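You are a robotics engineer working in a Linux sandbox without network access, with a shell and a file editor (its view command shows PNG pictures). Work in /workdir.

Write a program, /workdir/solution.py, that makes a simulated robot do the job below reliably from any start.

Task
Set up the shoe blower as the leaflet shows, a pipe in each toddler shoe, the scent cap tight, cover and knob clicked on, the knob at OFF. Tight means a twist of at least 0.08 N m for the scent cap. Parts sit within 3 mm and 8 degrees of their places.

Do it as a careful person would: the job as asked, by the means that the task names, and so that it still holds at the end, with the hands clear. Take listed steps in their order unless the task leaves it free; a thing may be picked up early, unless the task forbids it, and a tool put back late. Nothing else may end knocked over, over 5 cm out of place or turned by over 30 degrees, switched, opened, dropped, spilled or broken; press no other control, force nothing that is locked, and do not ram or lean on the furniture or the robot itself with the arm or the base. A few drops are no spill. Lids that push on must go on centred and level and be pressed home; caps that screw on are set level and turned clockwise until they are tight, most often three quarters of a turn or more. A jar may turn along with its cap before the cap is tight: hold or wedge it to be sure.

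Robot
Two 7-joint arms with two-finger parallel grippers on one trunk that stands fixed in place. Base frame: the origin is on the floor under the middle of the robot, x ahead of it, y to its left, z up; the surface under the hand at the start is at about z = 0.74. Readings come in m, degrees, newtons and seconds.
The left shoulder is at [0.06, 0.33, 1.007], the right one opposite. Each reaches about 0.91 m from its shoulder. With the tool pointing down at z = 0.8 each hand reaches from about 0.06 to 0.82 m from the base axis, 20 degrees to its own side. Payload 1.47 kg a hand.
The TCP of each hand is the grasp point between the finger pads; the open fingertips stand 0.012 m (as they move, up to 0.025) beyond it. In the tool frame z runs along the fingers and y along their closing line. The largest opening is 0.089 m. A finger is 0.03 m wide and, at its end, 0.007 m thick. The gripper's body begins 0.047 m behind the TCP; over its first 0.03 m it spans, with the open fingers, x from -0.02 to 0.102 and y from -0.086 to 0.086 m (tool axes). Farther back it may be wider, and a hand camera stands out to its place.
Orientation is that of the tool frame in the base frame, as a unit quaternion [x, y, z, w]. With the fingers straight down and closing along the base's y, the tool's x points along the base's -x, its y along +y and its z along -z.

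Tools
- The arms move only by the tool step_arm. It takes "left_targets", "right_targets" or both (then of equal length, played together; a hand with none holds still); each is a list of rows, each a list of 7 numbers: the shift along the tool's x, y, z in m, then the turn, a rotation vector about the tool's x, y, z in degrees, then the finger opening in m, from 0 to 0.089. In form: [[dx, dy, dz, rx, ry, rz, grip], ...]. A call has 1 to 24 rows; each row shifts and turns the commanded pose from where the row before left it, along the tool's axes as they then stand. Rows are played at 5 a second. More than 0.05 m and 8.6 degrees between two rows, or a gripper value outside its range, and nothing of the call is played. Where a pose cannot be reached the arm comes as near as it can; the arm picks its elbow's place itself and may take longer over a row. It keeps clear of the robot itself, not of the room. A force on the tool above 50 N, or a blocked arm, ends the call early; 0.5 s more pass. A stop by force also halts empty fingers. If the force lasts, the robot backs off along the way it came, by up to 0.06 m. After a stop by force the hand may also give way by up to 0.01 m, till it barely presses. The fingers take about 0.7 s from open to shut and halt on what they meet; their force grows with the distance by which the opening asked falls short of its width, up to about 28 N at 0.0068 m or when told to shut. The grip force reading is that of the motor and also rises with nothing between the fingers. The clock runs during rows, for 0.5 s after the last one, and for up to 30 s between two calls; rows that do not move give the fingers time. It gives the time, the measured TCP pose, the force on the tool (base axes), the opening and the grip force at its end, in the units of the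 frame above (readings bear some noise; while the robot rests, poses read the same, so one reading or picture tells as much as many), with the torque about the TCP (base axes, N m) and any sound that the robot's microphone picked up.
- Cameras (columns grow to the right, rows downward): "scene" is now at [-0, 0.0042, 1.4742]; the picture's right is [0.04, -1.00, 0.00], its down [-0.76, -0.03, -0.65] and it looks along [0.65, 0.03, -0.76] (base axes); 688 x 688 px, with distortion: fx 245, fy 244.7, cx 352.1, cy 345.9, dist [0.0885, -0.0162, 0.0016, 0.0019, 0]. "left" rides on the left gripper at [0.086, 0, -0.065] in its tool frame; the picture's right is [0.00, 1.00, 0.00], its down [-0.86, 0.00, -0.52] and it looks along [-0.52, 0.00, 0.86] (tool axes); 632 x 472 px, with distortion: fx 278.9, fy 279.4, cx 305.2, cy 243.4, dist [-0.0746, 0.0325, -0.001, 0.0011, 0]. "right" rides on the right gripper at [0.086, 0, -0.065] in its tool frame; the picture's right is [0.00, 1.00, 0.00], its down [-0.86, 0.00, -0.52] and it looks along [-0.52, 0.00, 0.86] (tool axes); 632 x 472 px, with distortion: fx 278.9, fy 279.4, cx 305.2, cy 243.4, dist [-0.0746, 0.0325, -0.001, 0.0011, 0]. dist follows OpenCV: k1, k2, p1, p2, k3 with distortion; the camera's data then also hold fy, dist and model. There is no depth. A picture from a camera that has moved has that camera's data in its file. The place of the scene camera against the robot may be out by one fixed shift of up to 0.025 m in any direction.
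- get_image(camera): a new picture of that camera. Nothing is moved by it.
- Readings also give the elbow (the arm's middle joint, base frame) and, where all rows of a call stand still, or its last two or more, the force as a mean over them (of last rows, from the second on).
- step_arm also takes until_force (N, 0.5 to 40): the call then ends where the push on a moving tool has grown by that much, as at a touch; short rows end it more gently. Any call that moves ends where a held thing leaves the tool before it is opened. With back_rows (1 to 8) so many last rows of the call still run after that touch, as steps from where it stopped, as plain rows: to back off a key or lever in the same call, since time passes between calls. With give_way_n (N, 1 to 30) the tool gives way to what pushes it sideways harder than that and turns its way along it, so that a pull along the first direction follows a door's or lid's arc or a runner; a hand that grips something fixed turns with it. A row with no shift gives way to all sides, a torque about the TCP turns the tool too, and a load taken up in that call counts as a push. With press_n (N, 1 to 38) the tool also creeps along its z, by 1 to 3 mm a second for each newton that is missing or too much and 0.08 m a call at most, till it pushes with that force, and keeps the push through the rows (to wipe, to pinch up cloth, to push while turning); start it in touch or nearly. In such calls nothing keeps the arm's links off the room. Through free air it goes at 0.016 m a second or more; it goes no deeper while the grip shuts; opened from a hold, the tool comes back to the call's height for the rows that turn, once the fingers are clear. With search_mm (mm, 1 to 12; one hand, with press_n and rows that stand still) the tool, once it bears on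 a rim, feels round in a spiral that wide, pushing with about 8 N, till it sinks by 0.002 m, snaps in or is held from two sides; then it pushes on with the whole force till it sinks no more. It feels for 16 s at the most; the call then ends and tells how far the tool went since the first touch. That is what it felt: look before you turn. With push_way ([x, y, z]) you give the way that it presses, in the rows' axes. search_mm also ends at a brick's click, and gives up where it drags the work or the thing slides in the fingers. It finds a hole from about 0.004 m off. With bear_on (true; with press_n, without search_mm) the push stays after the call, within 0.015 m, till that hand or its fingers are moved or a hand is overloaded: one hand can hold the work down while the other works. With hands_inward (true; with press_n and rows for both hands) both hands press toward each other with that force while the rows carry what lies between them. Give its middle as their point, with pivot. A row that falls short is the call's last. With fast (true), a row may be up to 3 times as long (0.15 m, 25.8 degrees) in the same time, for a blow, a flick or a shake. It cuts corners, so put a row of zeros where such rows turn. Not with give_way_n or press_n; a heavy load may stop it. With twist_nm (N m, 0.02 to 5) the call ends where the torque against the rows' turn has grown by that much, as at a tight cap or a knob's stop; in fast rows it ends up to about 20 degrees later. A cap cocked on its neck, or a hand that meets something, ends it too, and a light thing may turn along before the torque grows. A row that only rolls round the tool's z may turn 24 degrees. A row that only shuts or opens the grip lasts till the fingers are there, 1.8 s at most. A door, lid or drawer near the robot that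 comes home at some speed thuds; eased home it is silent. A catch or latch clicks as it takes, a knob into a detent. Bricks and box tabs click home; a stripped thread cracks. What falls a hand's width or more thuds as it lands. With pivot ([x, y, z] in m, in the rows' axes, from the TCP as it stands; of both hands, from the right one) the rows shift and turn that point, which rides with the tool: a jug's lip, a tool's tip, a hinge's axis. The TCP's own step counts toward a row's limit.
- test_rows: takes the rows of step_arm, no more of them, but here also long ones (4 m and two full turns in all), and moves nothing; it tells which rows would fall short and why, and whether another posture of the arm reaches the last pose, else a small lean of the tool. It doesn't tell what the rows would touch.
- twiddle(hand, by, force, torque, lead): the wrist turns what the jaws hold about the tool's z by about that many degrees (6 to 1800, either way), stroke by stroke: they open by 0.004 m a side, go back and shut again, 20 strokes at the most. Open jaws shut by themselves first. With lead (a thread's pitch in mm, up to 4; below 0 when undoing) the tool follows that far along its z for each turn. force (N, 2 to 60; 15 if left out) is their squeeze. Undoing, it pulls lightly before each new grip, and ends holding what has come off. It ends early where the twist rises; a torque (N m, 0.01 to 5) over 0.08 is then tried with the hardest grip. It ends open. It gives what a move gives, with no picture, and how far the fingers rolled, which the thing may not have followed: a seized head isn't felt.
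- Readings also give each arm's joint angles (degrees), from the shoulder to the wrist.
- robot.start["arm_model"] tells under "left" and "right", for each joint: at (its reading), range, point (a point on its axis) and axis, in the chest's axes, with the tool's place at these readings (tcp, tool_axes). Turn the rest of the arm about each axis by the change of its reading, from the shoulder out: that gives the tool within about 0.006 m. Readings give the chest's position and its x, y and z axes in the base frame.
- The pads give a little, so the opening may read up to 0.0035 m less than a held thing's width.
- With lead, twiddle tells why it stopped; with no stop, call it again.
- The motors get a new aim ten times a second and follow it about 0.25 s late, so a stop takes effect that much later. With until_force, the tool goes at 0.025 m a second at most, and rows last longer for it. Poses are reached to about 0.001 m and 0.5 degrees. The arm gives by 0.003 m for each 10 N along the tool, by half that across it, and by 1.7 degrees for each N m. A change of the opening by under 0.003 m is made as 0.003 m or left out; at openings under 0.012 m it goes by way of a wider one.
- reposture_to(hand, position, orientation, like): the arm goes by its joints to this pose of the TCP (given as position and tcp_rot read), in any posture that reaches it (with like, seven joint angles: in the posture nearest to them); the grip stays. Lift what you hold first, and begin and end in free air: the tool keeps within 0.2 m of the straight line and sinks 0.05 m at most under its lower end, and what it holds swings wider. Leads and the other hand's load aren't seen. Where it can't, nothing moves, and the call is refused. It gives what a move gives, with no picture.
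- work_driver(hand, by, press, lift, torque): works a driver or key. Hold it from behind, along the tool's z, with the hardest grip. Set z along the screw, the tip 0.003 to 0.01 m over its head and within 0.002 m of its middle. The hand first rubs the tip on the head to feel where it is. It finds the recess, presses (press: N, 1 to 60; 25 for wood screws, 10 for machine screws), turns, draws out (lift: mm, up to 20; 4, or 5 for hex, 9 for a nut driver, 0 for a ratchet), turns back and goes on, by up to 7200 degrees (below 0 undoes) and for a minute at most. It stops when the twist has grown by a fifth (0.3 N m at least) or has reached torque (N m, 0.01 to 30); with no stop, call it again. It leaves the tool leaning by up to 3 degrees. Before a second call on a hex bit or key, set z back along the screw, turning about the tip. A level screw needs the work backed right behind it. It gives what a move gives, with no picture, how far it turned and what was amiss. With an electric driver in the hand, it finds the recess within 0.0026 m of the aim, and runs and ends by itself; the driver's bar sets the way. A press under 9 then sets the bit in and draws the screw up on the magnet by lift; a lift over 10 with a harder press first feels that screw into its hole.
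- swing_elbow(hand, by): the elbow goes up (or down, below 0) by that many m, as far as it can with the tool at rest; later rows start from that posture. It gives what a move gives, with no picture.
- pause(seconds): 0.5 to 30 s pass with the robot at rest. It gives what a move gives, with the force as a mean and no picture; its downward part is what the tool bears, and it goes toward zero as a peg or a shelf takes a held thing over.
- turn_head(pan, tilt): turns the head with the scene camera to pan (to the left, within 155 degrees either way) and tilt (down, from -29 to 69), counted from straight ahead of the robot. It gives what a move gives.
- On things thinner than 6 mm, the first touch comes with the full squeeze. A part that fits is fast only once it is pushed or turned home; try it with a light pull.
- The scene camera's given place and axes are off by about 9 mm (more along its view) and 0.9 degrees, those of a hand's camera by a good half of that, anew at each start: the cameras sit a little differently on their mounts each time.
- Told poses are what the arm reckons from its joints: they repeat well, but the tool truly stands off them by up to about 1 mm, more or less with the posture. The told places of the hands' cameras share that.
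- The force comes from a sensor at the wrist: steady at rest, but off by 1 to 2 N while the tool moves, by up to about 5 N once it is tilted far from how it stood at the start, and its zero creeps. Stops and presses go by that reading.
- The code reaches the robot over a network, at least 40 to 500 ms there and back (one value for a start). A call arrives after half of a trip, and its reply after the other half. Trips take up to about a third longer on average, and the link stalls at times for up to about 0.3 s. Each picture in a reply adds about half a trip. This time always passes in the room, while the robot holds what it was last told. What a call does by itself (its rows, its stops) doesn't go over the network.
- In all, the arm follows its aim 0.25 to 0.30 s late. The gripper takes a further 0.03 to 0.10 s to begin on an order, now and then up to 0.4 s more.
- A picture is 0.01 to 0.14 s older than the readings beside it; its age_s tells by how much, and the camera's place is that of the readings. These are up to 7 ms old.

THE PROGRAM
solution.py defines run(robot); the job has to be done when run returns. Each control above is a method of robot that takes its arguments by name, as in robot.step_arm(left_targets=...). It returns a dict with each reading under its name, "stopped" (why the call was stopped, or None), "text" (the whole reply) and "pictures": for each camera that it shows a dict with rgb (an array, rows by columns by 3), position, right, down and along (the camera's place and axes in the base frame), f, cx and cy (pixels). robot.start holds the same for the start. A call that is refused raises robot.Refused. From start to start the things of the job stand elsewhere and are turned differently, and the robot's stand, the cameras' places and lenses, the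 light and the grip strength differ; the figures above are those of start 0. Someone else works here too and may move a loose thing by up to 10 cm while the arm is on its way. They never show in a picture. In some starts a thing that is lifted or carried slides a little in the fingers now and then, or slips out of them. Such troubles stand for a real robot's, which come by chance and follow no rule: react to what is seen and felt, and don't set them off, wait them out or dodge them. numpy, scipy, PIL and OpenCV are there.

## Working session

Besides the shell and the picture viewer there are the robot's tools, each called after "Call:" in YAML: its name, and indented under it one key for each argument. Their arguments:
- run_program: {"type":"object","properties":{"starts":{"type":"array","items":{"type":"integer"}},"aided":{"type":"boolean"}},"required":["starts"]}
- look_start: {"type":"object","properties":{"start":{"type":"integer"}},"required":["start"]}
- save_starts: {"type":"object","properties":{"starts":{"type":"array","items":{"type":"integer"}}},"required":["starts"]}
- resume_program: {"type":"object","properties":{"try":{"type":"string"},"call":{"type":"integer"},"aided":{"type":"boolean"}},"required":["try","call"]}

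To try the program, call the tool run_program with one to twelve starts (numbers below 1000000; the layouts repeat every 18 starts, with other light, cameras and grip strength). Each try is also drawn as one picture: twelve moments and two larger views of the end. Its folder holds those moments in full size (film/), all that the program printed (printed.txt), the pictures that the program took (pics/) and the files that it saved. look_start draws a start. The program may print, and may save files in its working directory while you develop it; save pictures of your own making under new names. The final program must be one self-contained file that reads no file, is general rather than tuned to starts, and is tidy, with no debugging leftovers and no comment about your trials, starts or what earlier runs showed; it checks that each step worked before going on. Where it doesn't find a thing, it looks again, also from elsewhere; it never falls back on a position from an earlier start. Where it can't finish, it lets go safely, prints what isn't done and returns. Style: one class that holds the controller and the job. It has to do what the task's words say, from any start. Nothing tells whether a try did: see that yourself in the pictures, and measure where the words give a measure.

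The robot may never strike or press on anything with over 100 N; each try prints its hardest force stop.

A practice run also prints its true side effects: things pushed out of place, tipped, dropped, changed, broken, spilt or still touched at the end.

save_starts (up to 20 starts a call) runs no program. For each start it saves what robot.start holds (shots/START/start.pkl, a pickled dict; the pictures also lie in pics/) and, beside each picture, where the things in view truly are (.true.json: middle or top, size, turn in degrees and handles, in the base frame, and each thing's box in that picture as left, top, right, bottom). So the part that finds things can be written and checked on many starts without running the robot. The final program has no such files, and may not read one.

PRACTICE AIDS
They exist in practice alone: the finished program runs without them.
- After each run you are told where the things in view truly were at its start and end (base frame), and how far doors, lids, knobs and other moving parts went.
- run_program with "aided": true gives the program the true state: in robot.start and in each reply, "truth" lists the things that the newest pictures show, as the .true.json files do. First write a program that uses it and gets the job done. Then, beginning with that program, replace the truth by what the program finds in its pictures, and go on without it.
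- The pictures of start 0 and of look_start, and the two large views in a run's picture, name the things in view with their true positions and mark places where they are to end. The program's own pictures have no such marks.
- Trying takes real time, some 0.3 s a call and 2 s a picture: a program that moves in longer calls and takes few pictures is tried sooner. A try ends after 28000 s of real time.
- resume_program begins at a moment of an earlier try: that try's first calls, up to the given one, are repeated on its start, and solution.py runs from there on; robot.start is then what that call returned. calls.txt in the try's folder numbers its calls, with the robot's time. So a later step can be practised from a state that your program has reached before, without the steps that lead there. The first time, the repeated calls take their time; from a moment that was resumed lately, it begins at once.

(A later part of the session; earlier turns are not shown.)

```bash
cd /workdir/dev; cat p3_vision.py
```

```text
# ---------------------------------------------------------------- pictures

BOX = block((0, 0, 0), (1, 1, 1)).triangles / MM
LOOSE = np.repeat([8 * MM, 0.2], 3)


def make_view(picture):
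    """An undistorted picture with the told place of its camera."""
    lens = np.array([[picture["f"], 0, picture["cx"]], [0, picture.get("fy", picture["f"]), picture["cy"]], [0, 0, 1.0]])
    height, width = picture["rgb"].shape[:2]
    u, v = cv2.initUndistortRectifyMap(lens, np.array(picture.get("dist", np.zeros(5)), float), None, lens,
                                       (width, height), cv2.CV_32FC1)
    rgb = cv2.remap(np.asarray(picture["rgb"], np.float32), u, v, cv2.INTER_CUBIC, borderMode=cv2.BORDER_REPLICATE)
    axes = Rotation.from_matrix(np.column_stack([picture["right"], picture["down"], picture["along"]])).as_matrix()
    told = pose_of(picture["position"], axes)
    valid = (u > 2) & (u < width - 3) & (v > 2) & (v < height - 3)
    valid[:3] = valid[-3:] = valid[:, :3] = valid[:, -3:] = False
    return Record(rgb=cv2.GaussianBlur(np.clip(rgb, 0, 255), (0, 0), 0.7), valid=valid, told=told, lens=lens)


def correct(view, errors):
    """Allows for a camera's errors: three shifts, three turns, two focal lengths and the picture's centre."""
    view.pose = view.told @ twist(errors[:6])
    view.focal, view.centre = view.lens.diagonal()[:2] * (1 + errors[6:8]), view.lens[:2, 2] + errors[8:]


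def settle_view(view, errors, white):
    """Completes a view with its camera's true place, its tones and the gripper's shape in it."""
    correct(view, errors)
    view.white = np.float32(white)
    view.tone = tones(view.rgb / view.white)
    blocks = [apply(view.tool, BOX * (high - low + 2) * MM + (low - 1) * MM) for low, high in hand_blocks(view.opening)]
    view.hand, clear = np.concatenate(blocks), view.valid.astype(np.uint8)
    for corners in blocks:
        pixels, depth = project(view, corners.reshape(-1, 3))
        if np.sum(depth > 5 * MM) > 3:
            cv2.fillConvexPoly(clear, cv2.convexHull(np.clip(pixels[depth > 5 * MM], -3000, 3000).astype(np.int32)), 0)
    view.clear = clear > 0
    return view


def tones(colours):
    """Two measures of hue and one of light."""
    red, green, blue = np.moveaxis(np.log(colours + 0.06, dtype=np.float32), -1, 0)
    return np.stack([red - green, blue - green, np.maximum(np.maximum(red, green), blue)], -1)


def likeness(tone, paint):
    """How well tones suit paints, from 0 to 1."""
    red, blue, play, dark, bright = np.moveaxis(PALETTE[paint], -1, 0)
    beyond = np.maximum(np.maximum(dark - tone[..., 2], tone[..., 2] - bright), 0) / 0.12
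    play = play + 0.09 * np.maximum(-1.25 - tone[..., 2], 0)
    return (1 + (((tone[..., 0] - red) ** 2 + (tone[..., 1] - blue) ** 2) / play ** 2 + beyond ** 2) ** 2 / 8) ** -1


def project(view, points):
    local = (points - view.pose[:3, 3]) @ view.pose[:3, :3]
    return local[..., :2] / np.maximum(local[..., 2:], 1e-3) * view.focal + view.centre, local[..., 2]


def lookup(image, pixels):
    """Nearest values of an image; pixels outside it take the border's."""
    column = np.clip(np.rint(pixels[..., 0]), 0, image.shape[1] - 1).astype(np.intp)
    return image[np.clip(np.rint(pixels[..., 1]), 0, image.shape[0] - 1).astype(np.intp), column]


def hidden(view, points, triangles, margin=0.8 * MM):
    """Which points lie behind any of the triangles."""
    pixels, depth = project(view, points)
    corners, far = project(view, triangles)
    low, high = corners.min(1), corners.max(1)
    edge1, edge2 = corners[:, 1] - corners[:, 0], corners[:, 2] - corners[:, 0]
    area = edge1[:, 0] * edge2[:, 1] - edge1[:, 1] * edge2[:, 0]
    near = np.flatnonzero((far.min(1) > 5 * MM) & (area < -1e-6) & (high > pixels.min(0, initial=1e9)).all(1)
                          & (low < pixels.max(0, initial=-1e9)).all(1))
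    u, v = pixels[:, :1], pixels[:, 1:]
    i, j = np.nonzero((u >= low[near, 0]) & (u <= high[near, 0]) & (v >= low[near, 1]) & (v <= high[near, 1]))
    j = near[j]
    offset = pixels[i] - corners[j, 0]
    s = (offset[:, 0] * edge2[j, 1] - offset[:, 1] * edge2[j, 0]) / area[j]
    t = (offset[:, 1] * edge1[j, 0] - offset[:, 0] * edge1[j, 1]) / area[j]
    nearness = (1 - s - t) / far[j, 0] + s / far[j, 1] + t / far[j, 2]
    covered = (s >= 0) & (t >= 0) & (s + t <= 1) & (nearness * (depth[i] - margin) > 1)
    return np.bincount(i[covered], minlength=len(points)) > 0


def outline(view, mesh, pose, screens=()):
    """The visible edge samples of a mesh: pixels, directions across them and the paints on both sides."""
    eye = apply(inverse(pose), view.pose[None, :3, 3])
    facing = np.einsum("nsj,nj->ns", mesh.sides, eye - mesh.points) > 0
    index = np.flatnonzero((facing[:, 0] != facing[:, 1]) | (facing[:, 0] & mesh.sharp))
    points = apply(pose, mesh.points[index])
    pixels, depth = project(view, points)
    keep = lookup(view.valid, pixels) & (depth > 0.03)
    keep[keep] = ~hidden(view, points[keep], np.concatenate([apply(pose, mesh.triangles), view.hand, *screens]))
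    index, points, pixels = index[keep], points[keep], pixels[keep]
    along = (project(view, points + 1e-4 * mesh.tangents[index] @ pose[:3, :3].T)[0] - pixels) / 1e-4
    return Record(local=mesh.points[index], points=points, pixels=pixels, across=unit(along) @ [[0, -1], [1, 0]],
                  coats=np.where(facing[index], mesh.coats[index], ANY),
                  weight=np.minimum(np.linalg.norm(along, axis=1) * mesh.length[index], 6.0))


def colour_steps(view, line, reach):
    """The strongest steps in colour across each edge sample: their offsets in pixels and their credit."""
    offsets = np.arange(-reach - 3, reach + 3.1)
    grid = line.pixels[:, None] + offsets[:, None] * line.across[:, None]
    sideways = (line.across @ [[0, -1], [1, 0]])[:, None]
    strip = sum(cv2.remap(view.rgb, (grid + k * sideways).astype(np.float32), None, cv2.INTER_LINEAR,
                          borderMode=cv2.BORDER_REPLICATE) for k in (-1.3, 0, 1.3)) / 3
    slope = np.linalg.norm(strip[:, 2:] - strip[:, :-2], axis=2) / 2
    before, middle, after = slope[:, 1:-3], slope[:, 2:-2], slope[:, 3:-1]
    place = offsets[3:-3] + np.clip((before - after) / np.minimum(before + after - 2 * middle, -1e-6) / 2, -0.5, 0.5)
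    credit = (middle >= before) * (middle > after) * middle ** 2 / (middle ** 2 + 3.5 ** 2)
    tone = tones(strip / view.white)
    credit *= (0.2 + 0.8 * likeness(tone[:, 5:-1], line.coats[:, :1])) * (0.2 + 0.8 * likeness(tone[:, 1:-5], line.coats[:, 1:]))
    best = np.argsort(-credit, axis=1)[:, :4]
    return np.take_along_axis(place, best, 1), np.take_along_axis(credit, best, 1)


def motion_across(view, line, pivot):
    """Pixels that the samples move across their edges for a shift and a turn about the pivot."""
    local = (line.points - view.pose[:3, 3]) @ view.pose[:3, :3]
    lateral = line.across * view.focal / local[:, 2:]
    push = np.column_stack([lateral, -np.sum(lateral * local[:, :2], 1) / local[:, 2]]) @ view.pose[:3, :3].T
    return np.column_stack([push, np.cross(line.points - pivot, push)])


def step_toward(rows, blur, doubt, drift):
    """The change of some values that draws edge samples onto the steps near them.

    rows hold the samples' motions for each value, their weights and their steps; drift is the change made so far.
    """
    motion, weight, places, credit = map(np.concatenate, zip(*rows))
    stiffness, change = np.diag(1 / np.square(doubt)), np.zeros(len(doubt))
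    for narrowing in (1.0, 1.0, 0.8, 0.8, 0.6, 0.6):
        share = credit * np.exp(-0.5 * ((places - (motion @ change)[:, None]) / (blur * narrowing)) ** 2)
        total = share.sum(1) + 1e-9
        weighted = motion.T * (weight / (6 * blur ** 2) * total / (total + 0.25))
        change = np.linalg.solve(weighted @ motion + stiffness, weighted @ ((share * places).sum(1) / total) - stiffness @ drift)
    return change


def fit(mesh, pose, views, screens, doubt, blurs=(4.0, 2.0, 1.0), axes=np.eye(3)):
    """Moves a mesh until its edges lie on the pictures' edges.

    screens are triangles that may hide it; doubt is that in the first pose, along and about the given axes.
    """
    first, middle, axes = pose, mesh.skin.mean(0, keepdims=True), np.kron(np.eye(2), axes)
    for blur in blurs:
        pivot = apply(pose, middle)[0]
        lines = [(view, outline(view, mesh, pose, screens)) for view in views]
        rows = [(motion_across(view, line, pivot) @ axes, line.weight, *colour_steps(view, line, int(2.5 * blur) + 1))
                for view, line in lines if len(line.weight)]
        if rows:
            drift = np.r_[pivot - apply(first, middle)[0], Rotation.from_matrix(pose[:3, :3] @ first[:3, :3].T).as_rotvec()]
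            pose = shift(pivot) @ twist(axes @ step_toward(rows, blur, doubt, drift @ axes)) @ shift(-pivot) @ pose
    return pose


def agreement(mesh, pose, views, screens):
    """How well the pictures bear out a pose, from 0 to 1."""
    edges, seen, colour, skin = 0.0, 1e-9, 0.0, 1e-9
    every = slice(None, None, len(mesh.skin) // 250 + 1)
    points, normals, paints = apply(pose, mesh.skin[every]), mesh.normals[every] @ pose[:3, :3].T, mesh.paints[every]
    for view in views:
        line = outline(view, mesh, pose, screens)
        if len(line.weight) == 0:
            continue
        places, credit = colour_steps(view, line, 3)
        edges += line.weight @ np.max(credit * np.exp(-0.5 * (places / 1.2) ** 2), 1)
        seen += line.weight.sum()
        pixels, depth = project(view, points)
        weight = np.sum(normals * unit(view.pose[:3, 3] - points), 1) * lookup(view.valid, pixels) * (paints != ANY) / depth ** 2
        shown = np.flatnonzero((weight > 0) & (depth > 0.03))
        shown = shown[~hidden(view, points[shown], np.concatenate([apply(pose, mesh.triangles), view.hand, *screens]))]
        colour += weight[shown] @ likeness(lookup(view.tone, pixels[shown]), paints[shown])
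        skin += weight[shown].sum()
    return edges / (seen + 60) * np.sqrt(colour / skin)


def paint_peaks(views, paint, radius, low, high, most):
    """Places in a box that several pictures show in one paint, the best first."""
    grid = np.stack(np.meshgrid(*[np.arange(a, b, 5 * MM) for a, b in zip(low, high)], indexing="ij"), -1)
    votes, voters = np.zeros((2,) + grid.shape[:3], np.float32)
    for view in views:
        pixels, depth = project(view, grid)
        seen = lookup(view.clear, pixels) & (depth > 0.05) & (depth < 0.6)
        votes += seen * lookup(likeness(view.tone, paint), pixels)
        voters += seen
    share, width = (votes / (voters + 1)) ** 2, radius / (10 * MM)
    strength = gaussian_filter(share, width) - gaussian_filter(share, 2.5 * width)
    peaks = (strength == maximum_filter(strength, 2 * int(width) + 3)) & (strength > 0.01)
    return grid[peaks][np.argsort(-strength[peaks])[:most]]


def rough_scores(mesh, poses, views, width=3.5 * MM):
    """A quick, forgiving score for many poses: the right paint inside the outline and another colour outside it."""
    edge, every = slice(None, None, len(mesh.points) // 500 + 1), slice(None, None, len(mesh.skin) // 70 + 1)
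    points, sides, coats = mesh.points[edge], mesh.sides[edge], mesh.coats[edge]
    skin, normals, paints = mesh.skin[every], mesh.normals[every], mesh.paints[every]
    sums = np.zeros((4, len(poses)))
    for view in views:
        eyes = apply(inverse(poses), view.pose[None, :3, 3])[:, 0]

        def pixels_of(which, local):
            pixels, depth = project(view, np.einsum("nij,nj->ni", poses[which, :3, :3], local) + poses[which, :3, 3])
            return pixels, lookup(view.clear, pixels) * (depth > 0.03) * 0.3 / np.maximum(depth, 0.15)

        facing = np.einsum("pj,nsj->pns", eyes, sides, optimize=True) > np.einsum("nsj,nj->ns", sides, points)
        which, index = np.nonzero(facing[..., 0] != facing[..., 1])
        ray, out = unit(points[index] - eyes[which]), sides[index].sum(1)
        out = unit(out - ray * np.sum(out * ray, 1, keepdims=True)) * width
        (inner, weight), (outer, _) = pixels_of(which, points[index] - out), pixels_of(which, points[index] + out)
        step = np.sum((lookup(view.rgb, inner) - lookup(view.rgb, outer)) ** 2, 1)
        coat = coats[index, facing[which, index, 1].astype(int)]
        value = likeness(lookup(view.tone, inner), coat) * step / (step + 20.0 ** 2)
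        value *= 1 - 0.6 * likeness(lookup(view.tone, outer), coat) * (coat != ANY)
        sums[:2] += [np.bincount(which, w, len(poses)) for w in (weight * value, weight)]
        which, index = np.nonzero((eyes @ normals.T > np.sum(normals * skin, 1)) & (paints != ANY))
        pixels, weight = pixels_of(which, skin[index] - normals[index] * MM)
        sums[2:] += [np.bincount(which, w, len(poses)) for w in (weight * likeness(lookup(view.tone, pixels), paints[index]), weight)]
    return (sums[0] / (sums[1] + 20) + 0.1) * sums[2] / (sums[3] + 15)


def likely_poses(kind, views, low, high, most):
    """Rough poses of things of one kind within a box whose bottom is the table, the likeliest first."""
    random = np.random.default_rng(0)
    anchors = paint_peaks(views, kind.paint, kind.radius, low, high, 2 * most + 6)
    if len(anchors) == 0:
        return []
    poses = np.concatenate(shift(anchors)[:, None, None] @ kind.rests)
    middle = kind.mesh.skin.mean(0)
    for keep, play in ((8, 1.0), (6, 0.7), (5, 0.5), (4, 0.3), (4, 0.0)):
        height = apply(poses, kind.hull)[..., 2].min(-1) - low[2]
        aloft = height > 30 * MM
        poses[..., 2, 3] += np.where(aloft, 0, np.clip(height, 0, 8 * MM) - height)
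        scores = rough_scores(kind.mesh, poses.reshape(-1, 4, 4), views).reshape(aloft.shape) * np.where(aloft, 0.7, 1)
        best = np.argsort(-scores.max(1))[:keep * (most + 1)]
        poses = np.take_along_axis(poses[best], np.argsort(-scores[best])[:, :4, None, None], 1)
        if play:
            changes = random.normal(size=(64, 6)) * play * np.repeat([4 * MM, 0.12], 3)
            changes[:4] = 0
            poses = np.tile(poses, (1, 16, 1, 1)) @ shift(middle) @ twist(changes) @ shift(-middle)
    return poses[:, 0]


def turned_to_marks(kind, pose, views):
    """Of the poses with the same outline, the one whose light and dark marks the pictures show."""
    poses = pose @ kind.lookalikes
    credit = np.zeros(len(poses))
    for view, (light, dark, normal, contrast) in product(views, kind.marks):
        (light, _), (dark, depth) = project(view, apply(poses, light)), project(view, apply(poses, dark))
        facing = poses[:, :3, :3] @ normal @ unit(view.pose[:3, 3] - pose[:3, 3])
        weight = np.maximum(facing - 0.25, 0) * lookup(view.clear, light).all(1) * lookup(view.clear, dark).all(1) / depth[:, 0] ** 2
        pale = lookup(view.rgb[..., 1], light).mean(1) if light.size else 0.2 * view.white[1]
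        ratio = (pale + 8) / (lookup(view.rgb[..., 1], dark).mean(1) + 8)
        credit += weight * np.tanh((np.log(ratio) / contrast - 1) / 3)
    return poses[np.argmax(credit)]


def levelled(kind, pose):
    """The pose turned about the part's middle until its most upright axis is plumb."""
    axis = pose[:3, np.argmax(np.abs(pose[2, :3]))]
    middle = apply(pose, kind.mesh.skin).mean(0)
    return shift(middle) @ pose_of(np.zeros(3), turn_onto(axis * np.sign(axis[2]), UP)) @ shift(-middle) @ pose


def refined(kind, pose, views, screens):
    """The best fit near a rough pose, and its score."""
    tries = []
    wide = (8.0, 5.0, 3.0, 1.5, 1.0)
    for start, blurs in ((pose, (3.0, 1.5, 1.0)), (pose, wide), (levelled(kind, pose), wide[1:])):
        end = fit(kind.mesh, start, views, screens, LOOSE, blurs)
        tries.append((agreement(kind.mesh, end, views, screens), end))
    return max(tries, key=lambda entry: entry[0])


def without(view, things):
    """The view with these things blotted out."""
    blot = np.zeros(view.clear.shape, np.uint8)
    for thing in things:
        pixels, depth = project(view, apply(thing.pose, thing.kind.mesh.skin))
        column, row = np.rint(pixels[lookup(view.valid, pixels) & (depth > 0.03)]).astype(int).T
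        blot[row, column] = 1
    blot = cv2.erode(cv2.dilate(blot, np.ones((11, 11), np.uint8)), np.ones((9, 9), np.uint8))
    return Record(**{**vars(view), "clear": view.clear & (blot == 0)})


def screens_of(things):
    return [apply(thing.pose, thing.kind.mesh.triangles) for thing in things]


def sunk_into(kind, pose, thing):
    """The share of a part's skin that would lie in another thing."""
    points = apply(inverse(thing.pose) @ pose, kind.mesh.skin[::8])
    distance, nearest = thing.kind.tree.query(points)
    depth = np.sum((thing.kind.mesh.skin[nearest] - points) * thing.kind.mesh.normals[nearest], 1)
    return np.mean((depth > -1.5 * MM) & (distance < np.maximum(4 * MM, 1.5 * depth)))


def seek(kind, views, low, high, known, wanted):
    """Finds up to so many things of one kind within a box, besides the known things."""
    found = []
    while len(found) < wanted:
        count, alike = len(found), [thing for thing in known + found if kind.paint in thing.kind.mesh.paints]
        screens = screens_of(known + found)
        rough = likely_poses(kind, [without(view, alike) for view in views], low, high, wanted - count)
        fits = [fit(kind.mesh, pose, views, screens, LOOSE) for pose in rough
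                if all(sunk_into(kind, pose, thing) < 0.5 for thing in alike)]
        scores = np.array([agreement(kind.mesh, pose, views, screens) for pose in fits])
        for index in np.argsort(-scores):
            if len(found) < wanted and all(sunk_into(kind, fits[index], thing) < 0.2 for thing in known + found):
                score, pose = refined(kind, fits[index], views, screens_of(known + found))
                if score < kind.least * (1.3 if len(found) > count else 1):
                    break
                found.append(Record(kind=kind, pose=turned_to_marks(kind, pose, views), score=score))
        if len(found) == count:
            break
    return found
```

```bash
cd /workdir/dev; cat p4_things.py
```

```text
# ---------------------------------------------------------------- the blower and its parts

SPIGOTS = (150, 55, -55, -150)
NECK, SHAFT, SLOT = (62, -20), (62, -140), (62, 125)
DECK, SHOE_X = 45, -123
TABLE, MAT = 0.74, 6 * MM


def blower_mesh():
    rounding = [(55.2 + 4.7 * np.cos(a), 205.1 + 4.7 * np.cos(a), 40.3 + 4.7 * np.sin(a)) for a in np.radians([0, 30, 60, 90])]
    body = casing([(59.9, 209.8, 6), *rounding, (0, 0, DECK)], CREAM, (31.4, 0), 6 * MM)
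    spigots = [lathe([(10.85, DECK), (10.85, 62.4), (9.5, 64.7), (0, 64.7)], BLACK, (0, y)) for y in SPIGOTS]
    neck = lathe([(16.45, DECK), (16.45, 70.7), (12.45, 70.7), (12.45, DECK)], BLACK, NECK)
    slot = casing([(10.8, 43.7, DECK), (10.8, 43.7, 72), (7.6, 40.5, 72), (7.6, 40.5, DECK)], BLACK, SLOT)
    side = [(-41.4, 0), (-45.1, 16.8), (-65.3, 26), (-105.9, 26), (-154, 33.6), (-190.9, 27.3), (-204.8, 0)]
    sole = np.array(side + [(x, -y) for x, y in side[-2:0:-1]])
    outlines = [stroke(sole + (0, y), 6.4, 4.1, PINK if y > 0 else SKY) for y in SPIGOTS]
    return joined(body, neck, slot, *spigots, *outlines)


def reach_of(opening):
    """How far the finger tips stand beyond the tool's centre."""
    return np.sqrt(0.055 ** 2 - (opening / 2 - 0.0085) ** 2) - 0.0297


def hand_blocks(opening):
    """The fingers, their links and the gripper's body as boxes in the tool frame."""
    half, end = opening / 2 / MM, reach_of(opening) / MM
    boxes = [((-x, side * (half + inner), end - back), (x, side * (half + outer), end - front)) for side in (1, -1)
             for x, inner, outer, front, back in ((15, 0, 7, 0, 42), (10, 7, 13, 12, 42), (15, -2, 20, 36, 56), (17, 0, 50, 46, 75))]
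    return np.sort(boxes + [((-37, -52, -160), (37, 52, -47))], axis=1)


def tips_mesh(opening):
    """The finger tips as the hand's camera sees them against the room."""
    half, end = opening / 2 / MM, reach_of(opening) / MM
    mesh = joined(*[loft([oblong(x, y, end - back, (0, side * (half + out)))
                          for x, y, out, back in ((10.4, 7, 4.9, 36), (14.55, 3.85, 3.7, 1.6), (0, 0, 3.7, 1.6))], BLACK)
                    for side in (1, -1)])
    mesh.sharp[:] = False
    return mesh


def pipe_mesh():
    """A U of tube: its bar runs from the origin along -x, the plug stands below the origin and the nozzle below the far end."""
    plug = [(np.eye(4), radius, z) for radius, z in ((0, -41.5), (10.7, -41.5), (10.7, -25), (13.9, -25), (13.9, -20), (10.5, -20))]
    bends = [(shift(x, 0, -15) @ spin(1, -first - angle) @ shift(15, 0, 0), 10.5, 0)
             for x, first in ((-15, 0), (-70, 90)) for angle in range(0, 91, 15)]
    nozzle = [(shift(-85, 0, 0) @ spin(1, 180), radius, z) for radius, z in ((10.5, 35.5), (10.5, 43), (7.3, 49.5), (5.9, 71), (0, 71))]
    rings = [apply(frame, circle(radius, z, corners=20)) for frame, radius, z in plug + bends + nozzle]
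    return loft(rings, [GREY] * (len(rings) - 5) + [ORANGE] * 4)


def shoe_mesh(paint):
    """A shoe with its toe toward +x."""
    rings = np.array([mirrored(np.column_stack(ring)) for ring in (
        ((-77.5, -72, -53.5, -28, -2, 28, 55, 73, 77.5), (0, 13, 18.5, 21, 24.5, 28, 22, 9, 0), [0] * 9),
        ((-78.5, -73.5, -53.5, -28, -2, 28, 56, 75, 78), (0, 13.5, 20, 20, 23.5, 27.5, 24, 11, 0), (8.5, 8, 8, 10, 10, 10, 9, 10, 10)),
        ((-76, -70.5, -54, -30, -4, 26, 51, 70, 73), (0, 12.5, 19.5, 21, 22.5, 26, 21.5, 10.5, 0), (28, 28, 26, 28, 28, 24, 21, 20, 19)),
        ((-73, -68, -54, -34, -10, 8, 22, 31, 33), (0, 12, 17, 17, 16, 14.5, 11, 6, 0), (48, 47, 44, 44, 46, 43, 39, 38, 38)),
        ((-71, -67, -54, -33.5, -14, -12, -16, -18, -19), (0, 12, 18.5, 19, 13, 14, 10, 5.5, 0), (53, 53, 49, 46, 52, 55, 57.5, 59.5, 60)))])
    body = loft([rings[0] * (1, 0, 1), *rings, rings[-1] * (0.5, 0, 0) + (-20, 0, 25)], [ANY, WHITE, paint, paint, paint, ANY], 4 * MM)
    body.sharp = (body.coats[:, 0] != body.coats[:, 1]) & ((body.points[:, 2] < 0.03) | (body.points[:, 0] > -0.02))
    return joined(body, cord(np.roll(rings[-1], 8, 0)[:17], 2.3, WHITE))


def filter_mesh():
    profile = ((0, 0, -6.8), (34.7, 17.6, -6.8), (39.9, 22.4, -6.8), (39.9, 22.4, 6.8), (34.7, 17.6, 6.8), (0, 0, 6.8))
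    return loft([np.roll(oblong(*ring), 1, 1) for ring in profile], [WHITE, AZURE, AZURE, AZURE, WHITE])


def make_kind(name, mesh, count=1, paint=ANY, anchors=((0, 0, 0),), radius=12, leans=((0, 0), (90, 0)), period=180, least=0.3,
              lookalikes=(np.eye(4),), marks=()):
    """A kind of part and how to find it.

    anchors are points amid the paint that it is sought by, leans are turns about x and y that it may rest at, and
    marks (light points, dark points, their normal, their contrast) tell its lookalike poses apart.
    """
    headings = spin(2, np.arange(0, period, 15))[:, None]
    rests = np.array([np.concatenate(headings @ spin(0, x) @ spin(1, y) @ shift(np.multiply(anchors, -MM))) for x, y in leans])
    corners = mesh.triangles.reshape(-1, 3)
    ways = np.array([way for way in product((-1, -0.4, 0, 0.4, 1), repeat=3) if any(way)])
    return Record(name=name, mesh=mesh, count=count, paint=paint, radius=radius * MM, rests=rests, least=least,
                  lookalikes=np.array(lookalikes), hull=corners[np.unique(np.argmax(corners @ ways.T, 0))], tree=cKDTree(mesh.skin),
                  marks=[(np.multiply(light, MM), np.multiply(dark, MM), normal, contrast) for light, dark, normal, contrast in marks])


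def lattice(xs, ys, zs):
    return np.array(list(product(xs, ys, zs)), float)


BLOWER = make_kind("blower", blower_mesh())
CARTRIDGE = make_kind("cartridge", lathe([(0, -21), (11.8, -21), (11.8, 21), (0, 21)], GREEN), 1, GREEN, lattice([0], [0], [-8, 0, 8]),
                      least=0.35)
FILTER = make_kind("filter", filter_mesh(), 1, AZURE, lattice([0], range(-32, 33, 16), [14]), leans=((0, 0), (0, 90), (0, -90)), least=0.25)
KNOB = make_kind("knob", lathe([(0, -9.7), (16, -9.7), (14.8, 9.7), (0, 9.7)], RED), 1, RED, period=360,
                 lookalikes=np.concatenate(spin(0, [0, 180])[:, None] @ spin(2, np.arange(0, 360, 1.5))),
                 marks=[(lattice(range(4, 14), (-0.7, 0, 0.7), [10]), lattice(range(4, 12), (-6, 6), [9.7]), UP, 0.2)])
CAP = make_kind("cap", lathe([(0, -15), (20, -15), (20, 15), (0, 15)], GREEN), 1, GREEN, radius=18, least=0.35,
                lookalikes=spin(0, [0, 180]), marks=[(circle(18.7, -15), circle(13, -15), -UP, 0.15)])
COVER = make_kind("cover", block((-13.9, -46.9, -14.5), (13.9, 46.9, 14.5), SLATE), 1, SLATE, lattice([0], range(-32, 33, 16), [0]), 16,
                  leans=[(0, 0)], lookalikes=spin(1, [0, 90, 180, 270]),
                  marks=[(lattice((-5, 0, 5), np.arange(-31.5, 32, 7), [14.5]), lattice((-5, 0, 5), range(-35, 36, 7), [14.5]), UP, 0.06),
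                         (np.zeros((0, 3)), lattice((-5, 0, 5), range(-35, 36, 7), [-14.5]), -UP, 0.6)])
RISER = make_kind("riser", lathe([(11.2, -25), (15, -25), (15, 25), (11.2, 25), (11.2, -25)], [CREAM, CREAM, CREAM, ANY]), 4, CREAM,
                  lattice([0], [0], [-8, 0, 8]), 15, least=0.4)
RED_SHOE, BLUE_SHOE = (make_kind(name, shoe_mesh(paint), 2, paint, lattice((0, 15, 30, 45), [0], [27]), 28,
                                 ((0, 0), (90, 0), (-90, 0)), 360, 0.23) for name, paint in (("red shoe", RED), ("blue shoe", BLUE)))
PIPE = make_kind("pipe", pipe_mesh(), 4, ORANGE, [(-85, 0, -52)], 9, list(product((0, -30, 30, -60, 60, -90, 90), (0, 20, -20))), 360)
CUP = make_kind("cup", lathe([(15, -17), (15, 17), (11.5, 17), (11.5, 0)], [GREY, GREY, ANY]), 4, GREY, radius=15, leans=[(0, 0)], period=15)


def spot_blower(view):
    """The blower's rough pose, from the pink and blue outlines on its mat, and how well they match."""
    def sharpened(warmth):
        return (gaussian_filter(warmth, 1.6) - gaussian_filter(warmth, 5)).astype(np.float32)

    cell, half, mesh = 3 * MM, 80, BLOWER.mesh
    grid = np.stack(np.meshgrid(np.arange(0.1, 1.1, cell), np.arange(-0.7, 0.7, cell), [TABLE + MAT], indexing="ij"), -1)[:, :, 0]
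    pixels, depth = project(view, grid)
    tone = lookup(view.tone, pixels)
    warmth = sharpened(np.clip(tone[..., 0] - tone[..., 1], -0.4, 0.4) * lookup(view.clear, pixels) * (depth > 0.05))
    printed, best = np.isin(mesh.paints, (PINK, SKY)), (-1.0, None)
    for yaw in range(-60, 61, 3):
        frame = spin(2, yaw) @ shift(-SHOE_X * MM, 0, 0)
        row, column = np.rint(apply(frame, mesh.skin[printed])[:, :2] / cell + half).astype(int).T
        pattern = np.zeros((2 * half + 1,) * 2)
        pattern[row, column] = np.where(mesh.paints[printed] == PINK, 1, -1)
        _, match, _, (column, row) = cv2.minMaxLoc(cv2.matchTemplate(warmth + 1e-3 * np.sin(grid[..., 0] * 1e3, dtype=np.float32), sharpened(pattern), cv2.TM_CCORR_NORMED))
        if match > best[0]:
            best = (match, shift(*grid[row + half, column + half, :2], TABLE) @ frame)
    return best


def deck_colour(views, pose):
    """The colour of the blower's top, which serves as white."""
    points, colours = apply(pose, lattice((22, 28, 34, 40), range(-195, 196, 10), [DECK]) * MM), []
    for view in views:
        pixels, depth = project(view, points)
        colours.append(lookup(view.rgb, pixels)[lookup(view.clear, pixels) & (depth > 0.05)])
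    return np.percentile(np.concatenate(colours), 65, axis=0)


def calibrate(views, errors, pose, blurs, screens=()):
    """Finds a camera's errors (of its place and lens), and where the blower stands, from its edges and the finger tips'."""
    doubt = np.r_[[10 * MM] * 3, [0.012] * 3, 0.01, 0.01, 2.5, 2.5, 0.05, 0.05, 0.5 * MM, 2e-4, 2e-4, 0.01]
    first, values = shift(*pose[:2, 3], TABLE) @ spin(2, yaw_of(pose)), np.r_[errors, np.zeros(6)]
    for blur in blurs:
        pose, rows = first @ twist(values[10:]), []
        for view in views:
            correct(view, values[:10])
            bare = Record(**{**vars(view), "hand": view.hand[:0]})
            lines = [(outline(view, BLOWER.mesh, pose, screens), 1)]
            lines += [(outline(bare, tips_mesh(view.opening), view.tool), 0)] * (blur < 5)
            for line, fixed in lines:
                if len(line.weight):
                    motion = np.c_[-motion_across(view, line, view.pose[:3, 3]) @ np.kron(np.eye(2), view.pose[:3, :3]),
                                   (line.pixels - view.centre) * line.across, line.across,
                                   motion_across(view, line, pose[:3, 3]) @ np.kron(np.eye(2), pose[:3, :3]) * fixed]
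                    rows.append((motion, line.weight, *colour_steps(view, line, int(2.5 * blur) + 1)))
        values += step_toward(rows, blur, doubt, values)
    return values[:10], first @ twist(values[10:])
```

```bash
cd /workdir/dev; cat x.py e4.py e8.py; cat lg.sh mont.py
```

```text
import os, sys, pickle, time
np.set_printoptions(precision=4, suppress=True, linewidth=170)
CAM = np.array([0.086, 0, -0.0645]); ALONG = np.array([-0.5165, 0, 0.8563])
class X:
    def __init__(s, robot):
        s.r = robot; s.last = robot.start; s.n = 0
        s.grip = {h: min(0.089, s.last[h + '_gripper_width'] + 0.0001) for h in HANDS}
    def pose(s, h):
        return pose_of(s.last[h + '_position'], Rotation.from_quat(s.last[h + '_tcp_rot']).as_matrix())
    def rep(s, h, T, what):
        d = (s.pose(h)[:3, 3] - T[:3, 3]) * 1000
        extra = {k: v for k, v in s.last.items() if not (k.startswith(('left_', 'right_', 'chest', 'head')) or k in ('text', 'pictures', 'truth', 'time_s') or 'allow a turn' in k or 'so far' in k) and v}
        print(what, h, 't%.1f' % s.last['time_s'], T[:3, 3].round(4), 'err', d.round(1), round(gap(s.pose(h), T)[1], 1), 'F', s.last[h + '_wrist_force'], 'w', s.last[h + '_gripper_width'], 'j', np.round(s.last[h + '_joint angles']).astype(int), extra or '')
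    def rows(s, h, T, step=0.045, turn=8.0):
        T0 = s.pose(h); d, a = gap(T0, T); n = max(1, int(np.ceil(max(d / step, a / turn)))); out = []
        for i in range(n):
            D = inverse(blend(T0, T, i / n)) @ blend(T0, T, (i + 1) / n)
            out.append([*map(float, D[:3, 3]), *map(float, Rotation.from_matrix(D[:3, :3]).as_rotvec(degrees=True)), float(s.grip[h])])
        return out
    def go(s, h, T, g=None, step=0.045, turn=8.0, **kw):
        if g is not None: s.grip[h] = g
        rows = s.rows(h, T, step, turn)
        while rows:
            s.last = s.r.step_arm(**{h + '_targets': rows[:24]}, **kw); rows = rows[24:]
            if s.last['stopped']: break
        s.rep(h, T, 'go'); return s.last
    def still(s, h, n=1, g=None, **kw):
        if g is not None: s.grip[h] = g
        T = s.pose(h)
        s.last = s.r.step_arm(**{h + '_targets': [[0, 0, 0, 0, 0, 0, s.grip[h]]] * n}, **kw); s.rep(h, T, 'still'); return s.last
    def jump(s, h, T):
        q, c = postures(h, T, 2.0); i = np.argmin(c)
        if not np.isfinite(c[i]): print('UNREACHABLE', h, T[:3, 3]); return False
        t = time.time()
        try: s.last = s.r.reposture_to(hand=h, position=[float(v) for v in T[:3, 3]], orientation=[float(v) for v in Rotation.from_matrix(T[:3, :3]).as_quat()], like=[float(v) for v in q[i]])
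        except s.r.Refused as e: print('REFUSED', e, q[i].round()); return False
        s.rep(h, T, 'jump %.1fs %s' % (time.time() - t, q[i].round().astype(int))); return True
    def shot(s, cam, name=None):
        s.last = s.r.pause(seconds=0.5)
        r = s.r.get_image(camera=cam)
        pic = dict(r['pictures'][cam]); pic['truth'] = r.get('truth')
        for k in ('left_position', 'left_tcp_rot', 'right_position', 'right_tcp_rot', 'left_gripper_width', 'right_gripper_width'): pic[k] = s.last[k]
        if name is None: name = f'{cam[0].upper()}{s.n:02d}'; s.n += 1
        pickle.dump(pic, open(f'{name}.pkl', 'wb')); cv2.imwrite(f'{name}.png', pic['rgb'][:, :, ::-1]); print('  shot', name)
        return pic
    def look(s, h, target, dist, yaw=0, elev=59):
        T = hand_at([0, 0, 0], yaw, 59 - elev); T[:3, 3] = np.array(target) - T[:3, :3] @ (dist * ALONG + CAM)
        if s.jump(h, T): return s.shot(h)
    def t(s, name, near=None):
        T = [k for k in s.truth if name in k['name']]
        if near is not None: T.sort(key=lambda k: np.linalg.norm(np.array(k['centre'][:2]) - near[:2]))
        return T[0]
    def up(s, h, dz, **kw):
        return s.go(h, shift(0, 0, dz) @ s.pose(h), **kw)
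    def pick(s, h, T, w, rise=0.07, g=0.0):
        s.still(h, 1, g=w)
        s.jump(h, shift(0, 0, rise + 0.03) @ T); s.go(h, shift(0, 0, 0.02) @ T); s.go(h, T, until_force=10)
        s.still(h, 1, g=g); s.still(h, 2); s.up(h, rise)
    def probe(s, h, T, n, dz=0.001, limit=25):
        """from commanded pose T step down, logging"""
        d = T[:3, :3].T @ np.array([0, 0, -dz])
        for i in range(n):
            s.last = s.r.step_arm(**{h + '_targets': [[*map(float, d), 0, 0, 0, s.grip[h]]]}); s.brief(h)
            if np.linalg.norm(s.last[h + '_wrist_force']) > limit: break
    def brief(s, h):
        extra = {k: v for k, v in s.last.items() if not (k.startswith(('left_', 'right_', 'chest', 'head')) or k in ('text', 'pictures', 'truth', 'time_s') or 'allow a turn' in k or 'so far' in k) and v}
        print('   ', s.last[h + '_position'], 'F', s.last[h + '_wrist_force'], 'M', s.last[h + '_torque'], 'w', s.last[h + '_gripper_width'], extra or '')
    def press(s, h, n, rows=3, **kw):
        way = s.pose(h)[:3, :3].T @ -UP
        s.last = s.r.step_arm(**{h + '_targets': [[0, 0, 0, 0, 0, 0, s.grip[h]]] * rows}, press_n=n, push_way=[float(v) for v in way], **kw); print('press', n, kw, s.last['time_s']); s.brief(h)
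    def tell(s, cam, *names):
        p = s.shot(cam)
        for k in p['truth'] or []:
            if any(n in k['name'] for n in names): print('   T', k['name'], k['centre'], k['yaw'], k['tilt'], k.get('foot_top_z'))
def tip(w): return (25.3 - 55 + np.sqrt(55 ** 2 - (w * 500 - 8.5) ** 2)) * MM
def hold_at(point, heading, pitch, w):
    """tool pose such that the middle of the finger tips' end is at point"""
    return hand_at(point, heading, pitch) @ shift(0, 0, -tip(w))
def cam_at(x, y, h, heading, pitch=0):
    T = hand_at([0, 0, 0], heading, pitch); T[:3, 3] = np.array([x, y, 0.74 + h]) - T[:3, :3] @ CAM; return T
def run(robot):
    sys.stdout = open('log.txt', 'w', buffering=1)
    x = X(robot)
    t = [k for k in robot.start['truth'] if k['name'] == 'riser tube' and k['yaw'] == -90]
    ox = t[0]['centre'][0] + 0.059
    f = [k for k in robot.start['truth'] if k['name'] == 'air pipe' and k['yaw'] == -90]
    oy = [y for y in (0.068, 0.118, 0.168) if all(min(abs(k['centre'][1] - (y - 0.273 - 0.058 * i)) for i in range(4)) < 0.002 for k in f)][0]
    print('origin', ox, oy)
    x.jump('left', hand_at([0.42, 0.36, 1.02], 35))
    for a in [(-0.33, -0.34, 0.32, -20), (-0.12, -0.17, 0.28, -85), (-0.06, -0.56, 0.29, 80), (-0.21, -0.16, 0.25, 55, 12)]:
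        if x.jump('right', cam_at(ox + a[0], oy + a[1], *a[2:])): x.shot('right')
    x.jump('right', hand_at([0.42, -0.36, 1.02], 45))
    for a in [(-0.21, 0.02, 0.25, 0, 12), (-0.31, 0.22, 0.32, 35), (-0.06, 0.17, 0.29, 85), (-0.10, 0.44, 0.32, -65)]:
        if x.jump('left', cam_at(ox + a[0], oy + a[1], *a[2:])): x.shot('left')
    x.jump('left', hand_at([0.40, 0.42, 1.02], -45))
    x.shot('scene')
def run(robot):
    sys.stdout = open('log.txt', 'w', buffering=1)
    x = X(robot); x.truth = robot.start['truth']; h = 'right'
    f = x.t('air filter')['centre']; O = np.array([f[0] + 0.119, f[1] + 0.410, 0.74])
    x.jump('left', hand_at([0.40, 0.42, 1.02], -45))
    def ramp(h, ns=(3, 6, 10, 15, 20, 25, 30, 35)):
        for n in ns: x.press(h, n, 6, give_way_n=1)
    def leave(h, w):
        x.press(h, 1, 6, give_way_n=1); x.still(h, 2, g=w); x.up(h, 0.06)
    if O[1] > 0.15:   # knob, riser, pipe
        k = O + [-0.119, -0.330, 0.008]
        x.pick(h, hold_at(k + [0, 0, 0.009], 12, 25, 0.031), 0.044, 0.09); x.shot(h)
        T = hold_at(O + [0.062, -0.140, 0.057 + 0.009], 12, 25, 0.031)
        x.jump(h, shift(0, 0, 0.04) @ T); x.go(h, shift(0, 0, 0.003) @ T); x.shot(h)
        ramp(h); x.shot(h); leave(h, 0.05); x.shot(h)
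        c = np.array(x.t('riser', O + [-0.059, -0.273, 0])['centre'])
        x.pick(h, hold_at(c + [0, 0, 0.003], 10, 15, 0.030), 0.046, 0.10)
        T = hold_at(O + [0, -0.150, 0.065 + 0.028], 20, 15, 0.030)
        x.jump(h, shift(0, 0, 0.04) @ T); x.go(h, shift(0, 0, 0.003) @ T); x.shot(h)
        ramp(h); leave(h, 0.05); x.tell(h, 'riser')
        p = O + [0.082, -0.273, 0.0795]
        x.pick(h, hold_at(p + [-0.010, 0, -0.010], 0, 15, 0.020), 0.04, 0.08); x.tell(h, 'pipe')
        T = hold_at(O + [-0.016, -0.150, 0.095 + 0.047 - 0.010], 0, 15, 0.020)
        x.jump(h, shift(0, 0, 0.04) @ T); x.go(h, shift(0, 0, 0.004) @ T); x.tell(h, 'pipe')
        ramp(h); x.tell(h, 'pipe', 'riser'); leave(h, 0.05); x.tell(h, 'pipe', 'riser')
    elif O[1] < 0.1:   # cartridge, cap
        c = np.array(x.t('cartridge')['centre'])
        x.pick(h, hold_at(c + [0, 0, 0.021 - 0.014], 20, 25, 0.024), 0.05, 0.09)
        T = hold_at(O + [0.062, -0.020, 0.071 + 0.028], 25, 25, 0.024)
        x.jump(h, shift(0, 0, 0.03) @ T); x.go(h, shift(0, 0, 0.002) @ T)
        ramp(h); leave(h, 0.05); x.tell(h, 'cartr')
        c = np.array(x.t('scent cap')['centre'])
        x.pick(h, hold_at(c + [0, 0, -0.004], 20, 25, 0.04), 0.07, 0.09)
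        T = hold_at(O + [0.062, -0.020, 0.071 + 0.011], 25, 25, 0.04)
        x.jump(h, shift(0, 0, 0.05) @ T); x.go(h, shift(0, 0, 0.003) @ T)
        ramp(h, (3, 6, 10)); x.tell(h, 'cap'); x.press(h, 4, 6, give_way_n=1)
        for i in range(14):
            T = x.pose(h); down = T[:3, :3].T @ -UP; piv = apply(inverse(T), np.array([[O[0] + 0.062, O[1] - 0.020, 0.82]]))[0]
            x.last = robot.step_arm(right_targets=[[0, 0, 0, *map(float, down * 5), 0.0]] * 8, pivot=[*map(float, piv)], press_n=4, push_way=[*map(float, down)], twist_nm=0.35)
            print('turned', wrap(yaw_of(x.pose(h)) - yaw_of(T))); x.brief(h); st = x.last['stopped']
            if i % 3 == 0 or st: x.tell(h, 'cap')
            x.still(h, 2, g=0.055); x.up(h, 0.005)
            c = np.array([O[0] + 0.062, O[1] - 0.020, 0]); S = x.pose(h)
            T = hold_at(c + [0, 0, T[2, 3] - 0.022], 25, 25, 0.04)
            x.go(h, blend(S, T, 0.5)); x.go(h, T); x.go(h, T); x.still(h, 2, g=0.0)
        x.still(h, 2, g=0.06); x.up(h, 0.06); x.tell(h, 'cap', 'cartr')
    else:   # filter, cover
        for name, dz, w, top in (('air filter', 0.008, 0.014, 0.071 + 0.0305), ('filter cover', 0.0, 0.028, 0.105)):
            c = np.array(x.t(name)['centre']); h = 'right'
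            x.pick(h, hold_at(c + [0, 0, dz], 90, 0, w), w + 0.02, 0.10)
            c = np.array([0.55, 0.03, c[2] - 0.002]); T = hold_at(c + [0, 0, dz], 90, 0, w)
            x.jump(h, shift(0, 0, 0.06) @ T); x.go(h, shift(0, 0, 0.003) @ T); x.go(h, shift(0, 0, -0.003) @ T, until_force=2, step=0.002); x.still(h, 2, g=0.05); x.up(h, 0.07)
            x.jump(h, hand_at([0.45, -0.35, 1.0], 45)); h = 'left'
            x.pick(h, hold_at(c + [0, 0, dz], -90, 0, w), w + 0.02, 0.10); x.shot(h)
            T = shift(O + [0.062, 0.125, top]) @ hold_at([0, 0, 0], -90, 0, w)
            if not x.jump(h, shift(0, 0, 0.04) @ T): return
            x.go(h, shift(0, 0, 0.004) @ T); x.shot(h)
            ramp(h); x.tell(h, 'filter'); leave(h, w + 0.01); x.tell(h, 'filter')
            x.jump('left', hand_at([0.40, 0.42, 1.02], -45))
#!/bin/bash
# compact log of the newest run of a start
d=$(ls -d /workdir/runs/*_start$1 | tail -1)
grep -v '^still\|^jump\|^press' $d/log.txt | sed -e "s/'stopped': .stopped in row [0-9]* (\(right\|left\) hand): /STOP /" -e 's/ j \[[^]]*\]//' -e 's/  */ /g' | cut -c1-${2:-170} | grep -v '^go.*err \[ *-\?0\.[0-9]* *-\?0\.[0-9]* *-\?0\.[0-9]* *\]' | grep -v 'T .* -90.0 0 \[0.748'
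import sys
from PIL import Image, ImageDraw
def mont(files, out='/workdir/v/a.png', cols=3, rot=True, scale=1.0):
    ims=[Image.open(f).convert('RGB') for f in files]
    ims=[(im.rotate(180) if rot else im) for im in ims]
    ims=[im.resize((int(im.width*scale),int(im.height*scale)),Image.LANCZOS) for im in ims]
    w=max(i.width for i in ims); h=max(i.height for i in ims)
    W=Image.new('RGB',(w*min(cols,len(ims)),h*((len(ims)+cols-1)//cols)))
    for i,im in enumerate(ims):
        ImageDraw.Draw(im).text((3,3),files[i].split('/')[-1],fill=(255,255,0))
        W.paste(im,((i%cols)*w,(i//cols)*h))
    W.save(out)
if __name__=='__main__':
    a=sys.argv[1:]; kw={}
    while '=' in a[0]:
        k,v=a.pop(0).split('='); kw[k]=v if k=='out' else eval(v)
    mont(a,**kw)
```

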